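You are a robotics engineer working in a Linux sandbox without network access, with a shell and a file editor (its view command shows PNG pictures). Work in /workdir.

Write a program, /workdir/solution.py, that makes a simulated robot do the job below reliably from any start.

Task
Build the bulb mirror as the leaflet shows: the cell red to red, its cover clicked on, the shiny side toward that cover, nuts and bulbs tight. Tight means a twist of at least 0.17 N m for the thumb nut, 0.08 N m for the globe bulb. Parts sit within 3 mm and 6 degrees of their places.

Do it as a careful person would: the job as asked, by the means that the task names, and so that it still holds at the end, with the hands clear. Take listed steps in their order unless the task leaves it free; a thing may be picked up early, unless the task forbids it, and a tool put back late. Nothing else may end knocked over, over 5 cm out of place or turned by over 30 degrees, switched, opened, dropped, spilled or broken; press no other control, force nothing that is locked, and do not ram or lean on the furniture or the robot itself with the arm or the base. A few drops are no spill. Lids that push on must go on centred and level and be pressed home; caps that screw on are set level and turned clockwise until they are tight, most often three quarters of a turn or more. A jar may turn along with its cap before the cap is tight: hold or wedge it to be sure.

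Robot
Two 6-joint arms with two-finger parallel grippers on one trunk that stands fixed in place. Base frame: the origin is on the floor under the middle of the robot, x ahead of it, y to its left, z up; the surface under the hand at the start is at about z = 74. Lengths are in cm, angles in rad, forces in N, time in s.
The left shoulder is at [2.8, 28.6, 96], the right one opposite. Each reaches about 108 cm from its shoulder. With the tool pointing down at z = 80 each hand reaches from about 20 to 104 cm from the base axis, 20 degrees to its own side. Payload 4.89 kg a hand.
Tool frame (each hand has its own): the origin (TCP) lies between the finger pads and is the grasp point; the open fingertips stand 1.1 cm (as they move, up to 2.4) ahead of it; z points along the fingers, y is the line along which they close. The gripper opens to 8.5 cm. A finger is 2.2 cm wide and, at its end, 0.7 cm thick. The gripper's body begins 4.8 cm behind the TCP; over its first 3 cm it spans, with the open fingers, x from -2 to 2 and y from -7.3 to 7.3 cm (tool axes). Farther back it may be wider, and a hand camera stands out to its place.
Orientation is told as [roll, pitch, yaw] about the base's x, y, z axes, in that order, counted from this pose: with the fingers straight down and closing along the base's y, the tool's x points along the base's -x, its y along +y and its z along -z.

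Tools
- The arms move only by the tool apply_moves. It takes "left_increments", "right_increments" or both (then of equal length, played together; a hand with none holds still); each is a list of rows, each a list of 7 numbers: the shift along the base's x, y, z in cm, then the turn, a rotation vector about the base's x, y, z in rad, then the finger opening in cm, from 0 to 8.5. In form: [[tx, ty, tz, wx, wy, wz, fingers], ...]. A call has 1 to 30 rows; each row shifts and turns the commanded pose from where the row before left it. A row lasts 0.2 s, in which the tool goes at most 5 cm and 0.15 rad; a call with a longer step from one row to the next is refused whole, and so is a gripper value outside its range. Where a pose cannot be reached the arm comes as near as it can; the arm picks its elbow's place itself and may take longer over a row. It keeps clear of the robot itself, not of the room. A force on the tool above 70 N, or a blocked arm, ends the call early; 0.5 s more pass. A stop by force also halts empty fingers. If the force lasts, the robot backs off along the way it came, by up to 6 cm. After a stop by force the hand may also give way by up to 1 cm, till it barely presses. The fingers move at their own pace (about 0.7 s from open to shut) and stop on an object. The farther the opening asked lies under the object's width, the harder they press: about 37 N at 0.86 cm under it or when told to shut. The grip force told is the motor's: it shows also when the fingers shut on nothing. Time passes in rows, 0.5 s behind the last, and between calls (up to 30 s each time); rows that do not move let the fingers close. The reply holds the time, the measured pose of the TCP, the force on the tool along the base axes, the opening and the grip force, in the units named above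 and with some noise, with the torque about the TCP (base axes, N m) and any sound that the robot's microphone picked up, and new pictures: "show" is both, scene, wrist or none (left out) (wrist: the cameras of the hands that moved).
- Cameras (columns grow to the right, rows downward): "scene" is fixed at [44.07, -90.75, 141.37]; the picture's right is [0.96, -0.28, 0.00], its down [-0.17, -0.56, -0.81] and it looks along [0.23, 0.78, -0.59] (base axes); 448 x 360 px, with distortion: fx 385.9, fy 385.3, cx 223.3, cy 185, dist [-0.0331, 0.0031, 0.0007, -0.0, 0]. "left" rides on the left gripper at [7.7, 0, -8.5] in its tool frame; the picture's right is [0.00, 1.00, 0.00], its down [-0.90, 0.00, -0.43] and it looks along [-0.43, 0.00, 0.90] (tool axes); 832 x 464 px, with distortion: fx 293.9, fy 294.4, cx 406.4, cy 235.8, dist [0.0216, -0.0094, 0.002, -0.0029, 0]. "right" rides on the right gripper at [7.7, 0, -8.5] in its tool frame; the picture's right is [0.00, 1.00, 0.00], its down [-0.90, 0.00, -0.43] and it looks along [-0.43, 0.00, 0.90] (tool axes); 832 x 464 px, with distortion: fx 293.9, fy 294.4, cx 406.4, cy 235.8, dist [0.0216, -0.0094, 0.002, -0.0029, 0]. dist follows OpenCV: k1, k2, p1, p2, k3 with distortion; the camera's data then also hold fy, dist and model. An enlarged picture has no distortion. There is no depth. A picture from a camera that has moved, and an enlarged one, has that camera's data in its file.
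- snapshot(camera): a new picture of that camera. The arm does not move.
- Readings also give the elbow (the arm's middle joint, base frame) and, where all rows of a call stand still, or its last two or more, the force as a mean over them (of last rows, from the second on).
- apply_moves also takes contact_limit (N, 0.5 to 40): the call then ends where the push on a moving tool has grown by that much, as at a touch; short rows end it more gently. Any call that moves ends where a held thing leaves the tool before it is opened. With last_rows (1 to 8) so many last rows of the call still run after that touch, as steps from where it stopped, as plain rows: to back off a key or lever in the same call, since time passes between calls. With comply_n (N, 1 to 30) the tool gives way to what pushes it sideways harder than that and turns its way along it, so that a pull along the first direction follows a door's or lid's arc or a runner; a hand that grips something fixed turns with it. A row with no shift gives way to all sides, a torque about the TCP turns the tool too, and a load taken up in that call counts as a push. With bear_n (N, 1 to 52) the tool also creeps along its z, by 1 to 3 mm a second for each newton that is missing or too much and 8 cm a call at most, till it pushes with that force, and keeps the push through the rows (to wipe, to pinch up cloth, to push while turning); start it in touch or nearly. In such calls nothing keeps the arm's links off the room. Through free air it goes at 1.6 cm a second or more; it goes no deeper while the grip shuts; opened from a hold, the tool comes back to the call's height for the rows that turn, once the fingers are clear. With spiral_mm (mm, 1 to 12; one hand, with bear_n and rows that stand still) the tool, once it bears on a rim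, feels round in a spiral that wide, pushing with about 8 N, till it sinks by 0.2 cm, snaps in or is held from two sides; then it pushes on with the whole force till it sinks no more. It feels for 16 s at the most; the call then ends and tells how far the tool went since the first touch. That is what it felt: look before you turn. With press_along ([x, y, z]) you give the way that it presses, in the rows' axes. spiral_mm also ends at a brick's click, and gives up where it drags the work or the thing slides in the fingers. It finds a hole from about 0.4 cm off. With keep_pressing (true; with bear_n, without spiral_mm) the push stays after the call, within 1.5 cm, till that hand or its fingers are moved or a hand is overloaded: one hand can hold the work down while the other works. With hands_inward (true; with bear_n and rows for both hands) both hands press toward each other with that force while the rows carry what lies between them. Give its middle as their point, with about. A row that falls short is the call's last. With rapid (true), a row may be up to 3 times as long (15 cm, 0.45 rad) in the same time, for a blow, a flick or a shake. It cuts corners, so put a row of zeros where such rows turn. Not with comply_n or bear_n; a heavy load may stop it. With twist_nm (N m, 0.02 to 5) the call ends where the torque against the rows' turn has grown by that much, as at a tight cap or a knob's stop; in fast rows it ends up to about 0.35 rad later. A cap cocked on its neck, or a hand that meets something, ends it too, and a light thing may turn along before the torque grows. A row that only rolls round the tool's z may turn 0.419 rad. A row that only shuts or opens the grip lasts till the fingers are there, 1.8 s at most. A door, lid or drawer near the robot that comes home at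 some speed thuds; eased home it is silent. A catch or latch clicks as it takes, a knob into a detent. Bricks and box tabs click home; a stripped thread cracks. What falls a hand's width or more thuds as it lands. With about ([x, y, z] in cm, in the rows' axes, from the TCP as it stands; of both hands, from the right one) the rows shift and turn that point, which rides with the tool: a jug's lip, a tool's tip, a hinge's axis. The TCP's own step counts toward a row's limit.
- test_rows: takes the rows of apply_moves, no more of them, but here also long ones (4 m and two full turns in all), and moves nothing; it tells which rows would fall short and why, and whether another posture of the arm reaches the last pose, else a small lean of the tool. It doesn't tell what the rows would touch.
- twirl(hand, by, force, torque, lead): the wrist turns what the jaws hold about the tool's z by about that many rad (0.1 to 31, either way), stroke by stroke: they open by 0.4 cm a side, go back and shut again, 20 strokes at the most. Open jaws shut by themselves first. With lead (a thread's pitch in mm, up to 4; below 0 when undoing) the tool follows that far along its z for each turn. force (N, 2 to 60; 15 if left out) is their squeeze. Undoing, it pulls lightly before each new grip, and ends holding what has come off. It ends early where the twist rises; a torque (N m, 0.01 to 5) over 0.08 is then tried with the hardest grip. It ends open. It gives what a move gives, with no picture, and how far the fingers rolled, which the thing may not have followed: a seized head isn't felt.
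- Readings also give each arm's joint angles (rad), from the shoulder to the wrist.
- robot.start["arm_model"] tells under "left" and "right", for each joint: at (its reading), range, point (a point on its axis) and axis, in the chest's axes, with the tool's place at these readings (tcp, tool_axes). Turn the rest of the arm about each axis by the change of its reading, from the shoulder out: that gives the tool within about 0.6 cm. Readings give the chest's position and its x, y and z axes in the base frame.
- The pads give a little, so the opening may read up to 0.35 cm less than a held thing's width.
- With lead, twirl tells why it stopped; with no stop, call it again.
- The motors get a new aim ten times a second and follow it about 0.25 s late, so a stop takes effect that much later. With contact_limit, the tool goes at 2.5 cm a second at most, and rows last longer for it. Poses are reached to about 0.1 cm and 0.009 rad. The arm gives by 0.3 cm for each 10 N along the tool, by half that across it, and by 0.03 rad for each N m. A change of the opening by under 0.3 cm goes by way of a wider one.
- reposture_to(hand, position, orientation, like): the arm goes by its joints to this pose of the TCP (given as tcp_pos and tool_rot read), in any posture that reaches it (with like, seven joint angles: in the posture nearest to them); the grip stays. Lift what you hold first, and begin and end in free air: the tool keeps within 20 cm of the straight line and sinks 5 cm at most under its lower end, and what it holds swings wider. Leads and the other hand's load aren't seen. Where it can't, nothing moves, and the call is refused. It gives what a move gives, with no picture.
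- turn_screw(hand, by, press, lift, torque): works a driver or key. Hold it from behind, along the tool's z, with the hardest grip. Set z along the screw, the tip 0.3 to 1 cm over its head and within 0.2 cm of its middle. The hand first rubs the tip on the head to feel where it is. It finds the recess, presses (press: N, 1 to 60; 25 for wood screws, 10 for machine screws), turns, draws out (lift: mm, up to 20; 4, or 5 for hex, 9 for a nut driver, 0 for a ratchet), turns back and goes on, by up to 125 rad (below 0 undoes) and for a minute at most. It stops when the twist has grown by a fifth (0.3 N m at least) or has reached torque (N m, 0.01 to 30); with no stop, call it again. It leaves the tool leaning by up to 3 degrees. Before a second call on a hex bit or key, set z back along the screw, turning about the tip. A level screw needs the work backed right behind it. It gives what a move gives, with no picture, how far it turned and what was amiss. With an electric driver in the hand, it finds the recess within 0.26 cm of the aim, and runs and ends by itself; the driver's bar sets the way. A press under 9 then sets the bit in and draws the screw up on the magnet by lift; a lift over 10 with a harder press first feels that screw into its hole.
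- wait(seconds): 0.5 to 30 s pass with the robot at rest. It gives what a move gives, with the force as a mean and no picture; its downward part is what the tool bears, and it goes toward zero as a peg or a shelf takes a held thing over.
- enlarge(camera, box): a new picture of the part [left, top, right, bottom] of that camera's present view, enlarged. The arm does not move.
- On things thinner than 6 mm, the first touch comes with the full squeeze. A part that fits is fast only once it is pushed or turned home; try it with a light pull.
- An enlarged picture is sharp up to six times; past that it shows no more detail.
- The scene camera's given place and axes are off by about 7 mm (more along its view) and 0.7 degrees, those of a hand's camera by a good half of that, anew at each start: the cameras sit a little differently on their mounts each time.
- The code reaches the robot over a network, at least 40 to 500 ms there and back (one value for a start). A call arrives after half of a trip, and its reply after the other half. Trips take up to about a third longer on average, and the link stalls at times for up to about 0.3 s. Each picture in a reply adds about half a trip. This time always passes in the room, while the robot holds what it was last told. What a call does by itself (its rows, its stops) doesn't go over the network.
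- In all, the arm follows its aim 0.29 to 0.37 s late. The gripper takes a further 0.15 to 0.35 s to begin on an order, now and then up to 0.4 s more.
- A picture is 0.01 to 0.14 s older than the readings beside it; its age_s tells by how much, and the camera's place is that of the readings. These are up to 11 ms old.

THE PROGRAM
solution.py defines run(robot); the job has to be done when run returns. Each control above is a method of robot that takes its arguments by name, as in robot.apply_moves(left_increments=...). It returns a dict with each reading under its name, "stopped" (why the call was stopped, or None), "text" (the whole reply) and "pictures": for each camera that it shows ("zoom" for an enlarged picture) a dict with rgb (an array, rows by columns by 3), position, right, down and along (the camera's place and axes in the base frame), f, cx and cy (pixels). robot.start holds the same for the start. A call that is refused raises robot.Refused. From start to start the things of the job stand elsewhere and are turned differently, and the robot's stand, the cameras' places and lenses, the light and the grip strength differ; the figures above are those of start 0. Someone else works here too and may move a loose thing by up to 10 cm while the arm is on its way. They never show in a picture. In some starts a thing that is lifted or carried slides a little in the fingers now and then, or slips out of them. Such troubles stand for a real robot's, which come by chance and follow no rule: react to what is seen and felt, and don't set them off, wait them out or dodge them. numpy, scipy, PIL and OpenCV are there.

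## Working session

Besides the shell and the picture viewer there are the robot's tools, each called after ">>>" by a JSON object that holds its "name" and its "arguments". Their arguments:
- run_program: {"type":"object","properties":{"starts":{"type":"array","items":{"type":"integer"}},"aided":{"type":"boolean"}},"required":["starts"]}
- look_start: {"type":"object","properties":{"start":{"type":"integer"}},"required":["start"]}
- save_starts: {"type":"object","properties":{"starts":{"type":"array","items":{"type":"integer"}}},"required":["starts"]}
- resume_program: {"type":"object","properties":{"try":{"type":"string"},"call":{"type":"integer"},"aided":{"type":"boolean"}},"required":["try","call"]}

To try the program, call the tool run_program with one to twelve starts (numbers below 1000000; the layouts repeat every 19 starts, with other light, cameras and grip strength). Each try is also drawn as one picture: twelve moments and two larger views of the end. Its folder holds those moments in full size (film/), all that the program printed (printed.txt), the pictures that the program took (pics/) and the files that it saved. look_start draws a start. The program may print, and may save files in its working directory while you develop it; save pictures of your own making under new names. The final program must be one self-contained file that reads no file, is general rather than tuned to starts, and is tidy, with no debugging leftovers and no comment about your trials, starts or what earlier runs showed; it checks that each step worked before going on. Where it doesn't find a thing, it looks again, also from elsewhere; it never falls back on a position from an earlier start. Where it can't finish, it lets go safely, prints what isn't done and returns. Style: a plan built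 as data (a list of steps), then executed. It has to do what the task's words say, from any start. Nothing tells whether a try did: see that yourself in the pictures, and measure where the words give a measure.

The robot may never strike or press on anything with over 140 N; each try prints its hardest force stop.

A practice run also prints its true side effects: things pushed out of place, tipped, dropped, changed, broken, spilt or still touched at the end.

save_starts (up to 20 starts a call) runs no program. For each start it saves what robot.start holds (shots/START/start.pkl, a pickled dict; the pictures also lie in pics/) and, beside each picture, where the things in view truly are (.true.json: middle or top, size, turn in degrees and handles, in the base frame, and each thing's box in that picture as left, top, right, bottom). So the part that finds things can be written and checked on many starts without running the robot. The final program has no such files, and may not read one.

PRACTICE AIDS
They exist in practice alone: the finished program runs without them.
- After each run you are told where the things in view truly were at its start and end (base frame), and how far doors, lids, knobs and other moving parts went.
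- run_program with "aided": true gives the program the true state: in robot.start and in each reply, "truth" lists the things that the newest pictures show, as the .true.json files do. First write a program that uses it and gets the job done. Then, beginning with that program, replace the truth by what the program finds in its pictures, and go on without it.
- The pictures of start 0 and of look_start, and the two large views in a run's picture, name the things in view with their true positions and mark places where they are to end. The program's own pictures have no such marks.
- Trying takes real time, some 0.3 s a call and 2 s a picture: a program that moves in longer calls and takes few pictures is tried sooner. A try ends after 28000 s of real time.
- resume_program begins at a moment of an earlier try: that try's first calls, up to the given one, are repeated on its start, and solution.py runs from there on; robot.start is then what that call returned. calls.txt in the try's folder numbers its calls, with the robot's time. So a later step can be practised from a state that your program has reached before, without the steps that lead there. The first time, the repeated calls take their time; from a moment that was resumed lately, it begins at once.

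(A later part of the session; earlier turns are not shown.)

```bash
cd /workdir; cat tmp/f1.txt | grep -v "cost 0"; sed -n 1,150p runs/012_start2/log.txt | cut -c1-230
```

```text
===== 1 15
At the cover: the cover is not in the fingers any more.
  !! room right -0.29 [56.82 -4.38 91.7 ] ['tighten', 'regrip', 'grip', 'rest']
  !! room right -0.28 [74.82  4.33 91.7 ] ['tighten', 'regrip', 'grip', 'rest']
At the middle bulb: there is no free way for the right hand.
end t=1227 calls 589 pics 145 cpu 92
===== 2 15
At the cover: the cover is not in the fingers any more.
  grasp nut right cost 1.66 hold0 open 4.0 lean 0.35/0.35 2.4s t=472 calls 221 pics 66 cpu 28
  grasp nut right cost 1.10 hold0 open 4.0 lean 0.17/0.17 2.2s t=643 calls 304 pics 83 cpu 36
  !! room right -0.28 [62.5  17.   91.71] ['tighten', 'regrip', 'grip', 'rest']
  grasp bulb right cost 1.19 hold0 open 4.3 lean 0.17/0.17 2.9s t=807 calls 384 pics 100 cpu 43
At the middle bulb: there is no free way for the right hand.
At the middle bulb: there is no free way for the right hand.
At the middle bulb: there is no free way for the right hand.
At the middle bulb: there is no free way for the right hand.
At the middle bulb: there is no free way for the right hand.
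At the middle bulb: there is no free way for the right hand.
Stopped: the middle bulb did not succeed. Not done: the middle bulb; the second bulb; the third bulb.
end t=851 calls 408 pics 103 cpu 59
===== 3 15
  !! room right -0.28 [53.46 -0.36 91.7 ] ['tighten', 'regrip', 'grip', 'rest']
  !! room right -0.29 [ 54.93 -20.31  91.7 ] ['tighten', 'regrip', 'grip', 'rest']
At the second bulb: the left camera has no place to look from.
At the second bulb: the left camera has no place to look from.
At the second bulb: the left camera has no place to look from.
Stopped: the second bulb did not succeed. Not done: the second bulb; the third bulb.
end t=947 calls 447 pics 109 cpu 48
===== 4 15
  !! room right -0.29 [62.68 -8.29 91.7 ] ['tighten', 'regrip', 'grip', 'rest']
  !! room right -0.29 [63.72 11.69 91.7 ] ['tighten', 'regrip', 'grip', 'rest']
end t=1140 calls 558 pics 133 cpu 106
===== 5 15
At the first nut: the right camera has no place to look from.
At the first nut: the right camera has no place to look from.
At the first nut: the right camera has no place to look from.
At the first nut: the right camera has no place to look from.
At the first nut: the right camera has no place to look from.
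At the first nut: the right camera has no place to look from.
Stopped: the first nut did not succeed. Not done: the first nut; the second nut; the middle bulb; the second bulb; the third bulb.
At setting a part down: the nut cannot be set down as it is held.
At setting a part down: the nut cannot be set down as it is held.
The left hand stays where it is: setting a part down did not succeed.
end t=428 calls 210 pics 62 cpu 34
===== 6 15
At the cover: the cover is not in the fingers any more.
  !! room right -0.29 [52.35  2.77 91.7 ] ['tighten', 'regrip', 'grip', 'rest']
end t=1230 calls 590 pics 144 cpu 72
===== 7 15
At the cover: the cover is not in the fingers any more.
  grasp light bar left cost 2.02 hold2 open 3.7 lean 0.02/0.00 0.6s t=428 calls 195 pics 60 cpu 19
  !! room right -0.29 [57.83 23.48 91.7 ] ['tighten', 'regrip', 'grip', 'rest']
At the middle bulb: there is no free way for the left hand.
At the middle bulb: there is no free way for the left hand.
At the middle bulb: there is no free way for the left hand.
At the middle bulb: there is no free way for the left hand.
At the middle bulb: there is no free way for the left hand.
At the middle bulb: there is no free way for the left hand.
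Stopped: the middle bulb did not succeed. Not done: the middle bulb; the second bulb; the third bulb.
end t=820 calls 387 pics 99 cpu 64
===== 9 15
  !! room left -0.29 [61.98 -2.07 91.7 ] ['tighten', 'regrip', 'grip', 'rest']
end t=1180 calls 562 pics 133 cpu 143
===== 10 15
At the cover: the cover is not in the fingers any more.
  !! room right -0.29 [45.42  0.48 91.7 ] ['tighten', 'regrip', 'grip', 'rest']
  !! room right -0.29 [65.39  1.53 91.7 ] ['tighten', 'regrip', 'grip', 'rest']
end t=1250 calls 594 pics 144 cpu 125
===== 11 15
At the cover: the cover is not in the fingers any more.
  !! room right -0.29 [57.85 -8.97 91.7 ] ['tighten', 'regrip', 'grip', 'rest']
  !! room right -0.28 [58.54 11.02 91.7 ] ['tighten', 'regrip', 'grip', 'rest']
  grasp bulb left cost 1.02 hold0 open 4.3 lean 0.00/0.00 3.5s t=792 calls 381 pics 100 cpu 74
end t=1200 calls 587 pics 144 cpu 127
===== 12 15
  !! room right -0.29 [58.22  5.27 91.7 ] ['tighten', 'regrip', 'grip', 'rest']
  !! room right -0.28 [41.18 -5.21 91.7 ] ['tighten', 'regrip', 'grip', 'rest']
At the second bulb: the left camera has no place to look from.
At the second bulb: the left camera has no place to look from.
At the second bulb: the left camera has no place to look from.
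Stopped: the second bulb did not succeed. Not done: the second bulb; the third bulb.
end t=936 calls 445 pics 109 cpu 93
===== 13 15
  grasp cell right cost 1.03 hold0 open 3.3 lean 0.01/0.00 5.1s t=86 calls 40 pics 19 cpu 8
At the cover: the cover is not in the fingers any more.
  !! room left -0.29 [63.89 21.14 91.7 ] ['tighten', 'regrip', 'grip', 'rest']
  !! room right -0.29 [62.52  1.19 91.7 ] ['tighten', 'regrip', 'grip', 'rest']
  grasp bulb None 1.2s t=827 calls 387 pics 101 cpu 63
The bulb cannot go in as it lies; it is set down elsewhere first.
  grasp bulb None 1.2s t=827 calls 387 pics 101 cpu 64
  grasp bulb None 1.3s t=827 calls 387 pics 101 cpu 65
At the middle bulb: the fingers cannot get at the bulb.
  grasp bulb None 1.4s t=841 calls 391 pics 103 cpu 68
The bulb cannot go in as it lies; it is set down elsewhere first.
  grasp bulb None 1.3s t=841 calls 391 pics 103 cpu 69
  grasp bulb None 1.2s t=841 calls 391 pics 103 cpu 71
At the middle bulb: the fingers cannot get at the bulb.
  grasp bulb None 1.4s t=856 calls 395 pics 105 cpu 73
The bulb cannot go in as it lies; it is set down elsewhere first.
  grasp bulb None 1.3s t=856 calls 395 pics 105 cpu 74
  grasp bulb None 1.2s t=856 calls 395 pics 105 cpu 75
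At the middle bulb: the fingers cannot get at the bulb.
  grasp bulb None 1.3s t=870 calls 399 pics 107 cpu 78
The bulb cannot go in as it lies; it is set down elsewhere first.
  grasp bulb None 1.3s t=870 calls 399 pics 107 cpu 79
  grasp bulb None 1.2s t=870 calls 399 pics 107 cpu 80
At the middle bulb: the fingers cannot get at the bulb.
  grasp bulb None 1.2s t=884 calls 403 pics 109 cpu 82
The bulb cannot go in as it lies; it is set down elsewhere first.
  grasp bulb None 1.4s t=884 calls 403 pics 109 cpu 84
  grasp bulb None 1.4s t=884 calls 403 pics 109 cpu 85
At the middle bulb: the fingers cannot get at the bulb.
  grasp bulb None 1.2s t=899 calls 407 pics 111 cpu 88
The bulb cannot go in as it lies; it is set down elsewhere first.
  grasp bulb None 1.5s t=899 calls 407 pics 111 cpu 89
  grasp bulb None 1.4s t=899 calls 407 pics 111 cpu 91
At the middle bulb: the fingers cannot get at the bulb.
Stopped: the middle bulb did not succeed. Not done: the middle bulb; the second bulb; the third bulb.
end t=906 calls 409 pics 111 cpu 91
===== 14 15
  grasp cell None 3.1s t=82 calls 39 pics 19 cpu 6
The cell cannot go in as it lies; it is set down elsewhere first.
  grasp cell right cost 1.44 hold1 open 3.3 lean 0.02/0.00 10.0s t=82 calls 39 pics 19 cpu 16
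  grasp light bar left cost 1.03 hold0 open 4.5 lean 0.30/0.00 3.1s t=401 calls 182 pics 53 cpu 48
  !! room right -0.28 [ 57.66 -17.96  91.7 ] ['tighten', 'regrip', 'grip', 'rest']
  !! room right -0.29 [57.65  2.05 91.7 ] ['tighten', 'regrip', 'grip', 'rest']
end t=1180 calls 571 pics 137 cpu 123
===== 15 15
  !! room right -0.63 [ 56.31 -43.3   77.8 ] ['fetch', 'take_hold', 'grip', 'rest']
At the cover: the cover is not in the fingers any more.
  !! room right -0.29 [40.07 -8.96 91.7 ] ['tighten', 'regrip', 'grip', 'rest']
  !! room right -0.29 [59.96 -6.95 91.7 ] ['tighten', 'regrip', 'grip', 'rest']
end t=1229 calls 586 pics 144 cpu 128
===== 16 15
At the first nut: the left camera has no place to look from.
At the first nut: the left camera has no place to look from.
At the first nut: the left camera has no place to look from.
Stopped: the first nut did not succeed. Not done: the first nut; the second nut; the middle bulb; the second bulb; the third bulb.
end t=458 calls 213 pics 60 cpu 50
===== 17 15
  grasp cell right cost 1.07 hold0 open 2.5 lean 0.00/0.00 5.5s t=86 calls 40 pics 19 cpu 9
  !! room right -0.29 [ 43.31 -17.38  91.7 ] ['tighten', 'regrip', 'grip', 'rest']
  !! room right -0.29 [ 63.29 -18.42  91.7 ] ['tighten', 'regrip', 'grip', 'rest']
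end t=1189 calls 562 pics 133 cpu 120
===== 18 15
  !! room right -0.29 [ 68.02 -16.56  91.7 ] ['tighten', 'regrip', 'grip', 'rest']
  !! room right -0.29 [65.13  3.23 91.7 ] ['tighten', 'regrip', 'grip', 'rest']
  grasp bulb right cost 1.10 hold0 open 4.3 lean 0.02/0.35 3.6s t=741 calls 351 pics 89 cpu 64
end t=1169 calls 561 pics 133 cpu 109
1 t3 l 9r  [46.02, 44.01, 112.04] e0.05/0.004 F[-0.5, 0.3, -0.1] M[0.01, 0.0, 0.02] w8.51/0.0 j-0.374 first_look>overview>travel  
2 l snapshot  first_look>overview>glance
3 t6 r 8r  [45.93, -9.99, 112.05] e0.09/0.003 F[1.1, 0.2, 0.2] M[0.01, -0.01, -0.01] w8.5/0.0 j0.396 first_look>overview>travel  
4 r snapshot  first_look>overview>glance
5 t10 l 8r  [72.02, 44.02, 111.95] e0.06/0.004 F[-0.4, 0.3, -0.2] M[-0.03, 0.0, 0.02] w8.51/0.0 j-0.223 first_look>overview>travel  
6 l snapshot  first_look>overview>glance
7 t13 r 8r  [72.05, -10.15, 112.0] e0.16/0.004 F[0.0, -1.0, 0.6] M[-0.01, -0.02, 0.0] w8.5/0.2 j0.255 first_look>overview>travel  
8 r snapshot  first_look>overview>glance
9 t17 r 10r  [71.94, -44.02, 112.08] e0.10/0.003 F[1.1, -0.6, 0.2] M[0.0, 0.03, -0.02] w8.5/0.0 j-0.229 first_look>overview>travel  
10 r snapshot  first_look>overview>glance
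11 t21 l 10r  [71.9, 10.04, 111.9] e0.15/0.005 F[0.1, 0.6, 0.0] M[0.01, -0.03, -0.01] w8.51/0.1 j0.253 first_look>overview>travel  
12 l snapshot  first_look>overview>glance
13 t24 r 8r  [45.85, -44.01, 112.09] e0.18/0.003 F[0.6, 0.0, -0.4] M[-0.02, 0.02, 0.02] w8.5/0.1 j-0.374 first_look>overview>travel  
14 r snapshot  first_look>overview>glance
15 t28 l 8r  [45.85, 9.99, 111.95] e0.16/0.005 F[-1.0, 0.2, 0.4] M[-0.01, -0.01, 0.0] w8.51/0.1 j0.396 first_look>overview>travel  
16 l snapshot  first_look>overview>glance
  CAL1 at [60.63  6.94 82.15] yaw -90.0 tilt 0.0 TRUE d[-0.13  0.06  0.05] yaw -90.0 tilt 0 [(array([-0.13,  0.1 , -0.21]), array([-0.25,  0.25,  0.05])), (array([ 0.12, -0.15,  0.65]), array([-0.34,  0.02,  0.24]))] [0.91 0.88 0.
  SURVEY2 23s
     leaflet at [90.19  4.48 82.99] yaw -90.3 tilt 30.0
     bulb tray at [ 58.84 -24.43  75.  ] yaw -96.1 tilt 0.0 TRUE d[0.16 0.03 0.  ] yaw -96.0 tilt 0
     frame tray at [60.15 38.15 75.75] yaw -92.3 tilt 0.0
     foot at [60.63  6.94 82.15] yaw -90.0 tilt 0.0 TRUE d[-0.13  0.06  0.05] yaw -90.0 tilt 0
     cover at [46.76 -3.66 75.28] yaw 150.5 tilt 0.9 TRUE d[-0.06  0.06 -0.08] yaw -29.0 tilt 0
     panel at [69.85 37.55 80.06] yaw -94.4 tilt 6.5 TRUE d[-0.05 -0.25 -0.16] yaw -94.0 tilt 0
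     post at [62.99 44.6  79.69] yaw 176.7 tilt 0.1 TRUE d[-0.09  0.1   0.31] yaw 176.0 tilt 0
     post at [62.09 30.62 79.73] yaw 175.8 tilt 1.2 TRUE d[-0.09  0.08  0.27] yaw 176.0 tilt 0
     light bar at [50.87 35.48 76.44] yaw 89.7 tilt 11.2 TRUE d[-0.17  0.02  0.26] yaw -90.0 tilt 10
     cell at [ 53.11 -17.79  75.43] yaw -95.7 tilt 89.9 TRUE d[-0.11 -0.01 -0.03] yaw -96.0 tilt 11
     bulb at [68.89 -1.32 76.28] yaw 0.0 tilt 2.1 TRUE d[-0.09  0.02 -0.08] yaw -175.0 tilt 0
     bulb at [51.3   8.84 76.23] yaw 0.0 tilt 2.3 TRUE d[-0.1   0.06 -0.03] yaw -116.0 tilt 0
     bulb at [ 67.81 -20.67  76.8 ] yaw 0.1 tilt 4.4 TRUE d[-0.11 -0.03 -0.1 ] yaw -86.0 tilt 0
     nut at [61.92 -7.56 74.65] yaw 0.0 tilt 0.2 TRUE d[-0.12  0.06 -0.05] yaw 84.0 tilt 0
     nut at [ 68.83 -12.13  75.12] yaw -0.1 tilt 4.4 TRUE d[-0.13 -0.07 -0.22] yaw 70.0 tilt 20
17 t63 l 17r  [61.29, 3.53, 104.79] e0.09/0.001 F[0.0, 0.0, 0.1] M[-0.02, -0.01, -0.01] w8.51/0.1 j2.157 first_look>views_around_foot>travel  
18 l enlarge [343, 58, 482, 336] first_look>views_around_foot>look
19 t68 l 15r  [47.72, 2.24, 100.44] e0.14/0.006 F[-0.2, 0.0, 0.4] M[0.03, 0.0, -0.02] w8.51/0.0 j0.995 first_look>views_around_foot>travel  
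20 l enlarge [275, 72, 525, 308] first_look>views_around_foot>look
21 t72 l 14r  [57.35, 8.15, 104.85] e0.03/0.002 F[0.2, -0.1, -0.1] M[-0.01, 0.0, -0.01] w8.51/0.1 j0.016 first_look>views_around_foot>travel  
22 l enlarge [290, 97, 544, 303] first_look>views_around_foot>look
23 t77 l 14r  [53.74, 18.85, 100.47] e0.11/0.003 F[-0.2, -0.1, 0.4] M[0.02, 0.02, -0.01] w8.51/0.0 j-1.0 first_look>views_around_foot>travel  
24 l enlarge [321, 28, 520, 323] first_look>views_around_foot>look
25 t82 l 15r  [63.29, 9.24, 104.7] e0.18/0.002 F[0.6, -0.1, -0.2] M[0.02, -0.04, 0.02] w8.51/0.0 j-2.133 first_look>views_around_foot>travel  
26 l enlarge [291, 72, 522, 300] first_look>views_around_foot>look
27 t86 l 11r  [47.95, 42.03, 107.95] e0.08/0.005 F[-0.4, -0.4, 0.1] M[0.01, 0.03, -0.03] w8.51/0.0 j-2.14 travel>park>travel  
28 t92 r 27r  [63.95, 5.83, 104.77] e0.13/0.004 F[0.0, -0.2, 0.1] M[0.01, 0.01, 0.01] w8.5/0.1 j-2.29 first_look>views_around_foot>travel  
29 r enlarge [267, 96, 540, 272] first_look>views_around_foot>look
30 t97 r 15r  [58.41, -6.6, 100.48] e0.20/0.002 F[-0.7, 0.1, 0.7] M[-0.01, 0.02, 0.02] w8.5/0.0 j-1.15 first_look>views_around_foot>travel  
31 r enlarge [315, 24, 466, 328] first_look>views_around_foot>look
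32 t102 r 14r  [58.17, 4.69, 104.76] e0.22/0.004 F[0.0, 0.2, -0.8] M[0.01, 0.0, -0.01] w8.5/0.1 j-0.162 first_look>views_around_foot>travel  
33 r enlarge [267, 67, 514, 328] first_look>views_around_foot>look
34 t107 r 17r  [48.01, 11.59, 100.46] e0.30/0.005 F[0.2, -0.2, -0.2] M[0.0, -0.01, 0.0] w8.5/0.0 j1.171 first_look>views_around_foot>travel  
35 t109 r 3r  [48.01, 11.59, 100.48] e0.30/0.005 F[0.2, 0.2, 0.2] M[0.05, 0.0, 0.02] w8.5/0.0 j1.171 travel>settle>rest  
36 t110 r 2r  [47.74, 11.67, 100.57] e0.04/0.009 F[-0.1, 0.1, 0.3] M[-0.01, 0.01, 0.0] w8.5/0.0 j1.185 travel>settle>slide  
37 r enlarge [280, 67, 537, 310] first_look>views_around_foot>look
38 t115 r 15r  [61.2, 10.29, 104.82] e0.08/0.004 F[0.5, 0.3, -0.2] M[0.0, -0.03, 0.01] w8.5/0.0 j2.335 first_look>views_around_foot>travel  
39 r enlarge [328, 54, 469, 340] first_look>views_around_foot>look
  CAL3 at [60.47  6.97 82.15] yaw -89.9 tilt 0.0 TRUE d[0.03 0.03 0.05] yaw -90.0 tilt 0 [(array([ 0.05,  0.05, -0.18]), array([ 0.03, -0.09, -0.12])), (array([ 0.06, -0.29,  0.74]), array([-0.26,  0.23,  0.19]))] [0.99 0.99 0.94 
  FIT4 leaflet 8v e0.78(75) c0.91 moved 0.12/0.1 at [90.18  4.61 82.99] yaw -90.2 tilt 30.0 TRUE d[-5.48  0.19  4.31] yaw -90.0 tilt 0 first_look>refine>fit
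  FIT5 bulb tray 8v e0.79(259) c0.99 moved 0.13/0.4 at [ 58.85 -24.56  75.  ] yaw -95.7 tilt 0.0 first_look>refine>fit
  FIT6 frame tray 8v e0.74(137) c0.87 moved 0.40/1.1 at [60.39 37.83 75.75] yaw -93.4 tilt 0.0 TRUE d[ 0.31 -0.03 -0.05] yaw -94.0 tilt 0 first_look>refine>fit
  FIT7 cover 8v e0.80(234) c0.90 moved 0.18/0.7 at [46.59 -3.71 75.32] yaw 150.4 tilt 1.6 TRUE d[ 0.11  0.11 -0.12] yaw -29.0 tilt 0 first_look>refine>fit
  FIT8 panel 8v e0.82(115) c0.93 moved 0.61/5.8 at [69.59 37.21 80.39] yaw -93.6 tilt 2.8 TRUE d[ 0.21  0.09 -0.49] yaw -94.0 tilt 0 first_look>refine>fit
  FIT9 post 8v e0.86(182) c1.00 moved 0.35/0.4 at [62.81 44.65 79.98] yaw 177.0 tilt 0.1 TRUE d[0.09 0.05 0.02] yaw 176.0 tilt 0 first_look>refine>fit
  FIT10 post 8v e0.78(220) c0.99 moved 0.31/1.1 at [61.94 30.69 79.99] yaw 176.3 tilt 0.3 TRUE d[0.06 0.01 0.01] yaw 176.0 tilt 0 first_look>refine>fit
  FIT11 light bar 8v e0.86(233) c0.90 moved 0.40/2.5 at [50.6  35.48 76.74] yaw 90.4 tilt 9.7 TRUE d[ 0.1   0.02 -0.04] yaw -90.0 tilt 10 first_look>refine>fit
  FIT12 cell 8v e0.92(140) c0.92 moved 0.15/0.7 at [ 52.96 -17.79  75.44] yaw 84.3 tilt 90.6 TRUE d[ 0.04 -0.01 -0.04] yaw -96.0 tilt 11 first_look>refine>fit
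  FIT13 bulb 8v e0.79(135) c0.92 moved 0.18/2.2 at [68.7  -1.33 76.27] yaw -0.2 tilt 4.1 TRUE d[ 0.1   0.03 -0.07] yaw -175.0 tilt 0 first_look>refine>fit
  FIT14 bulb 8v e0.82(125) c0.89 moved 0.19/0.3 at [51.1   8.83 76.24] yaw 0.1 tilt 2.6 TRUE d[ 0.1   0.07 -0.04] yaw -116.0 tilt 0 first_look>refine>fit
  FIT15 bulb 8v e0.81(99) c0.95 moved 0.16/0.7 at [ 67.65 -20.66  76.78] yaw 0.2 tilt 4.4 TRUE d[ 0.05 -0.04 -0.08] yaw -86.0 tilt 0 first_look>refine>fit
  FIT16 nut 8v e0.89(110) c0.78 moved 0.16/2.9 at [61.76 -7.57 74.63] yaw -0.0 tilt 2.9 TRUE d[ 0.04  0.07 -0.03] yaw 84.0 tilt 0 first_look>refine>fit
  FIT17 nut 8v e0.91(100) c0.96 moved 0.35/20.1 at [ 68.68 -12.27  74.82] yaw 0.0 tilt 15.7 TRUE d[0.02 0.07 0.08] yaw 70.0 tilt 20 first_look>refine>fit
40 t126 r 17r  [59.47, -12.38, 86.94] e0.10/0.006 F[0.1, 0.7, 0.2] M[0.0, 0.02, 0.03] w8.5/0.1 j2.871 inspect>vantage>travel  
41 r enlarge [331, 155, 470, 245] choose_part>inspect>look
  FIT18 cell 1v e0.94(62) c0.72 moved 0.18/1.4 at [ 53.07 -17.66  75.51] yaw 83.1 tilt 91.1 TRUE d[-0.07 -0.14 -0.11] yaw -96.0 tilt 11 inspect>best_reading>fit
  FIT19 cell 9v e0.94(198) c0.90 moved 0.19/1.4 at [ 52.95 -17.77  75.4 ] yaw 82.6 tilt 90.3 TRUE d[ 0.05 -0.03 -0.  ] yaw -96.0 tilt 11 inspect>refine>fit
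  GRASP20 cell right cost 0.89 hold0 open 3.3 lean 0.00/0.00
42 t137 r 30r  [54.89, -16.37, 93.79] e0.20/0.004 F[0.2, -0.2, -0.8] M[-0.03, -0.01, -0.01] w3.33/0.1 j-0.136 fetch>take_hold>travel  
43 t142 r 16r  [53.09, -17.9, 83.11] e0.24/0.006 F[0.1, 0.2, 1.1] M[0.0, 0.01, 0.02] w3.33/0.1 j-1.25 fetch>take_hold>travel  
44 r enlarge [337, 164, 476, 312] fetch>take_hold>look
  FIT21 cell 2v e0.95(127) c0.75 moved 0.09/0.3 at [ 53.01 -17.72  75.45] yaw 77.1 tilt 90.1 TRUE d[-0.01 -0.08 -0.05] yaw -96.0 tilt 11 take_hold>refine>fit
45 t144 r 2r  [53.11, -17.78, 81.74] e0.14/0.008 F[0.4, 0.2, 0.2] M[-0.03, 0.0, -0.03] w3.33/0.1 j-1.243 fetch>take_hold>slide  
46 t147 r 11r {'contact_limit': 6} [53.2, -17.85, 77.28] e0.24/0.008 F[-0.9, -0.6, -1.4] M[-0.05, -0.02, 0.0] w3.33/0.1 j-1.244 fetch>take_hold>slide  
47 t149 r 3r  [53.16, -17.84, 77.29] e0.20/0.006 F[-3.5, 0.3, 0.7] M[0.03, 0.04, 0.09] w1.81/29.0 j-1.246 take_hold>grip>rest  
48 t152 r 5r {'contact_limit': 15} [53.2, -17.84, 78.83] e0.23/0.007 F[0.4, -0.6, -1.2] M[-0.01, 0.04, 0.01] w1.81/28.7 j-1.244 fetch>lift>slide  
49 t153 r 3r  [53.16, -17.84, 80.29] e0.20/0.007 F[-0.2, 0.7, -1.1] M[0.0, -0.02, -0.01] w1.81/29.2 j-1.244 fetch>lift>slide  
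50 t158 r 19r  [58.24, 6.83, 94.67] e0.23/0.006 F[-0.4, -0.9, 0.2] M[-0.03, 0.02, 0.02] w1.81/28.9 j-1.009 insert>travel  
51 r enlarge [334, 205, 472, 396] insert>measure_load>look
52 t163 l 11r  [73.9, 18.4, 101.61] e0.14/0.002 F[0.7, -0.2, -0.8] M[0.01, 0.01, 0.01] w8.51/0.1 j-2.531 measure_load>vantage>travel  
53 l enlarge [289, 42, 508, 311] insert>measure_load>look
  FIT22 cell 2v e0.80(75) c0.86 moved 0.12/1.1 at [58.24  6.95 92.85] yaw 94.5 tilt 91.4 TRUE d[-0.04 -0.05 -0.05] yaw -90.0 tilt 10 insert>measure_load>fit
  FIT23 foot 1v e0.93(115) c0.95 moved 0.03/0.1 at [60.44  6.98 82.16] yaw -89.9 tilt 0.0 TRUE d[0.06 0.02 0.04] yaw -90.0 tilt 0 check_foot>follow_foot>fit
54 t165 r 3r  [58.11, 6.86, 93.47] e0.34/0.009 F[-0.4, 0.3, 0.1] M[-0.02, 0.01, 0.01] w1.81/28.1 j-1.0 insert>align>slide  
55 t167 r 2r  [57.91, 6.95, 93.7] e0.19/0.007 F[0.2, 1.1, -0.6] M[0.0, -0.05, 0.0] w1.81/28.9 j-1.004 insert>align>slide  
56 t168 r 2r  [58.04, 6.9, 93.54] e0.23/0.007 F[0.4, 0.3, -0.3] M[0.0, 0.03, 0.0] w1.81/29.1 j-0.997 insert>align>slide  
57 t170 r 2r  [58.06, 6.86, 93.67] e0.28/0.003 F[0.0, 0.2, -0.7] M[0.02, -0.01, 0.02] w1.81/28.7 j-1.007 insert>align>slide  
  IN cell left 14.63 at [58.09  6.93 91.85] yaw 159.4 tilt 90.0 TRUE d[-0.09 -0.03 -0.05] yaw -90.0 tilt 10 rel [ 0.03 -2.35 17.85]
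58 t176 r 27r {'contact_limit': 3} [58.01, 6.82, 80.87] e0.31/0.003 F[-0.5, 0.3, -1.2] M[0.01, -0.02, -0.02] w1.81/28.5 j-1.007 slide_in>lower>slide  
59 t178 r 8r {'contact_limit': 3} [58.03, 6.89, 80.45] e0.50/0.003 F[0.0, 1.7, 0.7] M[0.01, 0.03, 0.0] w1.81/29.1 j-1.007 slide_in>lower>slide stopped in row 6 (right hand): the force on the tool changed by as much as was asked; t
  IN cell -> False left 1.41
### The cell stopped 1.4 cm short of its seat.
60 t183 r 16r  [57.99, 6.83, 94.73] e0.09/0.000 F[0.1, -0.5, -0.5] M[-0.02, -0.02, 0.01] w1.81/28.7 j-1.007 insert>slide  
61 r enlarge [333, 208, 472, 400] insert>measure_load>look
62 l enlarge [288, 43, 507, 312] insert>measure_load>look
  FIT24 cell 2v e0.84(76) c0.90 moved 0.06/0.9 at [58.    6.91 92.96] yaw -99.6 tilt 89.3 TRUE d[ 0.   -0.11 -0.06] yaw -90.0 tilt 10 insert>measure_load>fit
  FIT25 foot 1v e0.95(115) c0.95 moved 0.01/0.0 at [60.43  6.98 82.16] yaw -89.8 tilt 0.0 TRUE d[0.07 0.02 0.04] yaw -90.0 tilt 0 check_foot>follow_foot>fit
63 t186 r 3r  [58.03, 6.9, 93.52] e0.07/0.006 F[0.4, 0.1, -0.6] M[0.03, 0.01, -0.03] w1.81/28.8 j-0.995 insert>align>slide  
  IN cell left 14.53 at [58.04  7.01 91.75] yaw 114.2 tilt 90.3 TRUE d[-0.04 -0.11 -0.05] yaw -91.0 tilt 10 rel [-0.04 -2.39 17.75]
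64 t193 r 27r {'contact_limit': 3} [58.06, 6.91, 81.06] e0.13/0.006 F[-0.5, 0.2, 0.3] M[0.0, -0.01, 0.02] w1.81/28.8 j-0.995 slide_in>lower>slide  
65 t196 r 10r {'contact_limit': 3} [58.05, 6.96, 79.88] e0.22/0.005 F[0.9, -0.2, 1.8] M[-0.01, 0.04, 0.01] w1.81/29.1 j-0.995 slide_in>lower>slide  
66 t198 r 9r {'contact_limit': 3} [58.08, 6.97, 79.69] e1.23/0.006 F[-0.3, 0.4, -0.9] M[0.06, -0.02, -0.02] w1.81/29.2 j-0.995 slide_in>lower>slide stopped in row 4 (right hand): the force on the tool changed by as much as was ask
67 t199 r 3r  [58.09, 6.97, 80.0] e0.11/0.000 F[0.4, 0.5, -0.2] M[-0.03, 0.02, 0.02] w1.81/28.5 j-0.995 insert>slide_in>slide  
68 t201 r 10r {'contact_limit': 5} [58.12, 6.96, 79.72] e1.15/0.000 F[0.1, -0.3, 0.4] M[0.0, 0.02, 0.01] w1.81/28.9 j-0.995 slide_in>lower>slide stopped in row 5 (right hand): the force on the tool changed by as much as was asked;
69 t203 r 3r  [58.06, 6.97, 80.03] e0.13/0.000 F[-0.4, 0.7, -1.0] M[0.01, 0.03, 0.0] w1.81/28.6 j-0.995 insert>slide_in>slide  
70 t205 r 10r {'contact_limit': 8} [58.1, 6.97, 79.45] e0.88/0.000 F[1.7, 0.6, -3.5] M[-0.02, -0.01, -0.01] w1.81/28.7 j-0.995 slide_in>lower>slide stopped in row 7 (right hand): the force on the tool changed by as much as was ask
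71 t208 r 12r {'contact_limit': 12} [58.11, 6.94, 79.17] e0.79/0.007 F[0.0, 0.9, 0.4] M[-0.01, 0.01, 0.03] w1.81/28.5 j-0.997 press_home>lower>slide stopped in row 12 (right hand): the force on the tool changed by as much as was a
  IN cell -> True left 0.19
72 t211 r 3r  [58.11, 6.94, 79.17] e0.00/0.000 F[-0.4, -0.1, 0.5] M[0.0, 0.0, -0.01] w2.61/0.1 j-0.997 let_go>grip>rest  
73 t213 r 5r  [58.1, 6.96, 80.64] e0.04/0.000 F[0.4, 0.1, -0.2] M[0.01, 0.0, -0.01] w2.61/0.0 j-0.997 insert>release>slide  
74 t214 r 4r  [58.11, 6.94, 85.12] e0.06/0.000 F[-0.4, 0.5, -0.2] M[0.06, 0.0, 0.02] w2.61/0.1 j-0.997 insert>release>slide  
75 l enlarge [288, 43, 507, 287] measure_seated>look
76 t218 r 3r  [58.11, 6.92, 85.11] e0.06/0.000 F[0.4, -0.6, -0.5] M[0.01, -0.02, 0.0] w8.51/0.0 j-0.997 vantage>grip>rest  
77 t222 r 14r  [57.74, -8.57, 98.76] e0.10/0.002 F[0.4, -0.3, 0.2] M[0.01, 0.06, -0.01] w8.51/0.0 j-1.213 measure_seated>vantage>travel  
78 r enlarge [310, 21, 466, 321] measure_seated>look
  FIT26 foot 2v e0.94(227) c0.93 moved 0.01/0.1 at [60.44  6.98 82.15] yaw -89.9 tilt 0.0 TRUE d[0.06 0.02 0.05] yaw -90.0 tilt 0 measure_seated>follow_foot>fit
  FIT27 cell 2v e0.86(54) c0.83 moved 0.14/0.7 at [58.04  7.02 77.32] yaw 82.4 tilt 90.0 TRUE d[ 0.06 -0.02 -0.02] yaw -91.0 tilt 10 measure_seated>fit
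### Done: the cell, red end to the red plate.
79 t228 r 12r  [48.08, -12.05, 86.78] e0.07/0.003 F[-0.2, -0.1, -0.3] M[0.03, -0.02, -0.01] w8.51/0.0 j-1.712 inspect>vantage>travel  
80 r enlarge [330, 139, 474, 256] choose_part>inspect>look
  FIT28 cover 1v e0.84(188) c0.71 moved 0.27/2.0 at [46.6  -3.47 75.18] yaw 150.8 tilt 0.4 TRUE d[ 0.1  -0.13  0.02] yaw -29.0 tilt 0 inspect>best_reading>fit
  FIT29 cover 9v e0.77(403) c0.86 moved 0.26/1.0 at [46.61 -3.7  75.32] yaw 150.5 tilt 0.5 TRUE d[ 0.09  0.1  -0.12] yaw -29.0 tilt 0 inspect>refine>fit
  GRASP30 cover right cost 0.65 hold0 open 4.8 lean 0.01/0.00
81 t242 r 30r  [46.8, -3.54, 93.8] e0.20/0.006 F[-0.4, 0.3, 0.4] M[-0.01, 0.03, -0.01] w4.84/0.0 j1.031 fetch>take_hold>travel  
82 t244 r 6r  [46.69, -3.55, 83.28] e0.10/0.007 F[-0.3, -0.2, 0.3] M[0.0, 0.0, -0.03] w4.84/0.2 j1.031 fetch>take_hold>travel  
83 r enlarge [332, 147, 471, 322] fetch>take_hold>look
  FIT31 cover 2v e0.79(328) c0.85 moved 0.08/0.4 at [46.63 -3.63 75.27] yaw 150.6 tilt 0.2 TRUE d[ 0.07  0.03 -0.07] yaw -29.0 tilt 0 take_hold>refine>fit
84 t247 r 2r  [46.66, -3.57, 81.68] e0.10/0.004 F[0.2, 0.2, 0.5] M[-0.04, 0.03, 0.0] w4.84/0.0 j1.03 fetch>take_hold>slide  
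85 t250 r 10r {'contact_limit': 6} [46.75, -3.55, 77.27] e0.15/0.004 F[-0.2, 0.5, 0.4] M[0.02, -0.01, 0.03] w4.84/0.1 j1.03 fetch>take_hold>slide  
86 t252 r 3r  [46.75, -3.55, 77.24] e0.15/0.005 F[0.1, 0.0, 0.7] M[0.0, -0.03, 0.0] w3.32/29.1 j1.03 take_hold>grip>rest  
87 t254 r 5r {'contact_limit': 15} [46.73, -3.61, 78.77] e0.11/0.005 F[-0.2, 0.4, -0.3] M[-0.01, 0.01, 0.01] w3.32/28.5 j1.028 fetch>lift>slide  
88 t256 r 3r  [46.7, -3.51, 80.31] e0.15/0.005 F[-0.5, -0.2, -0.4] M[-0.02, 0.0, -0.01] w3.32/29.2 j1.03 fetch>lift>slide  
89 t261 r 19r  [58.13, 7.06, 95.16] e0.14/0.005 F[-0.1, -0.5, -0.7] M[0.0, 0.0, -0.01] w3.32/28.7 j2.138 insert>travel  
90 r enlarge [333, 181, 473, 412] insert>measure_load>look
91 l enlarge [288, 42, 507, 320] insert>measure_load>look
  FIT32 cover 2v e0.88(222) c0.98 moved 0.06/0.4 at [58.08  7.09 93.14] yaw 90.0 tilt 0.4 TRUE d[ 0.02  0.01 -0.14] yaw -90.0 tilt 0 insert>measure_load>fit
  FIT33 foot 1v e0.90(108) c0.94 moved 0.01/0.1 at [60.43  6.97 82.16] yaw -89.9 tilt 0.0 TRUE d[0.07 0.03 0.04] yaw -90.0 tilt 0 check_foot>follow_foot>fit
92 t266 r 3r  [58.11, 6.92, 94.24] e0.15/0.006 F[0.1, -1.0, -0.3] M[-0.01, 0.0, -0.03] w3.32/28.4 j2.129 insert>align>slide  
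93 t267 r 2r  [58.1, 6.93, 94.11] e0.19/0.003 F[-0.5, -1.3, -0.1] M[-0.02, 0.04, -0.02] w3.32/28.8 j2.142 insert>align>slide  
94 t269 r 2r  [58.01, 6.92, 94.19] e0.13/0.006 F[-0.6, -0.1, 0.1] M[0.0, -0.03, 0.02] w3.32/29.0 j2.138 insert>align>slide  
  IN cover left 14.72 at [57.98  6.95 92.17] yaw 90.0 tilt 0.2 TRUE d[ 0.02  0.05 -0.07] yaw -90.0 tilt 0 rel [ 0.01 -2.45 16.92]
95 t275 r 26r {'contact_limit': 3} [58.02, 6.86, 82.0] e0.15/0.006 F[0.3, 0.4, 0.4] M[-0.04, 0.02, 0.0] w3.32/28.8 j2.138 slide_in>lower>slide  
```

```bash
cd /workdir; wc -l src/*.py
```

```text
   15 src/_head.py
   86 src/a_geometry.py
  313 src/b_models.py
  130 src/c_kit.py
  379 src/d_vision.py
  126 src/e_scene.py
  221 src/f_arms.py
  137 src/g_planning.py
  584 src/h_builder.py
 1991 total
```

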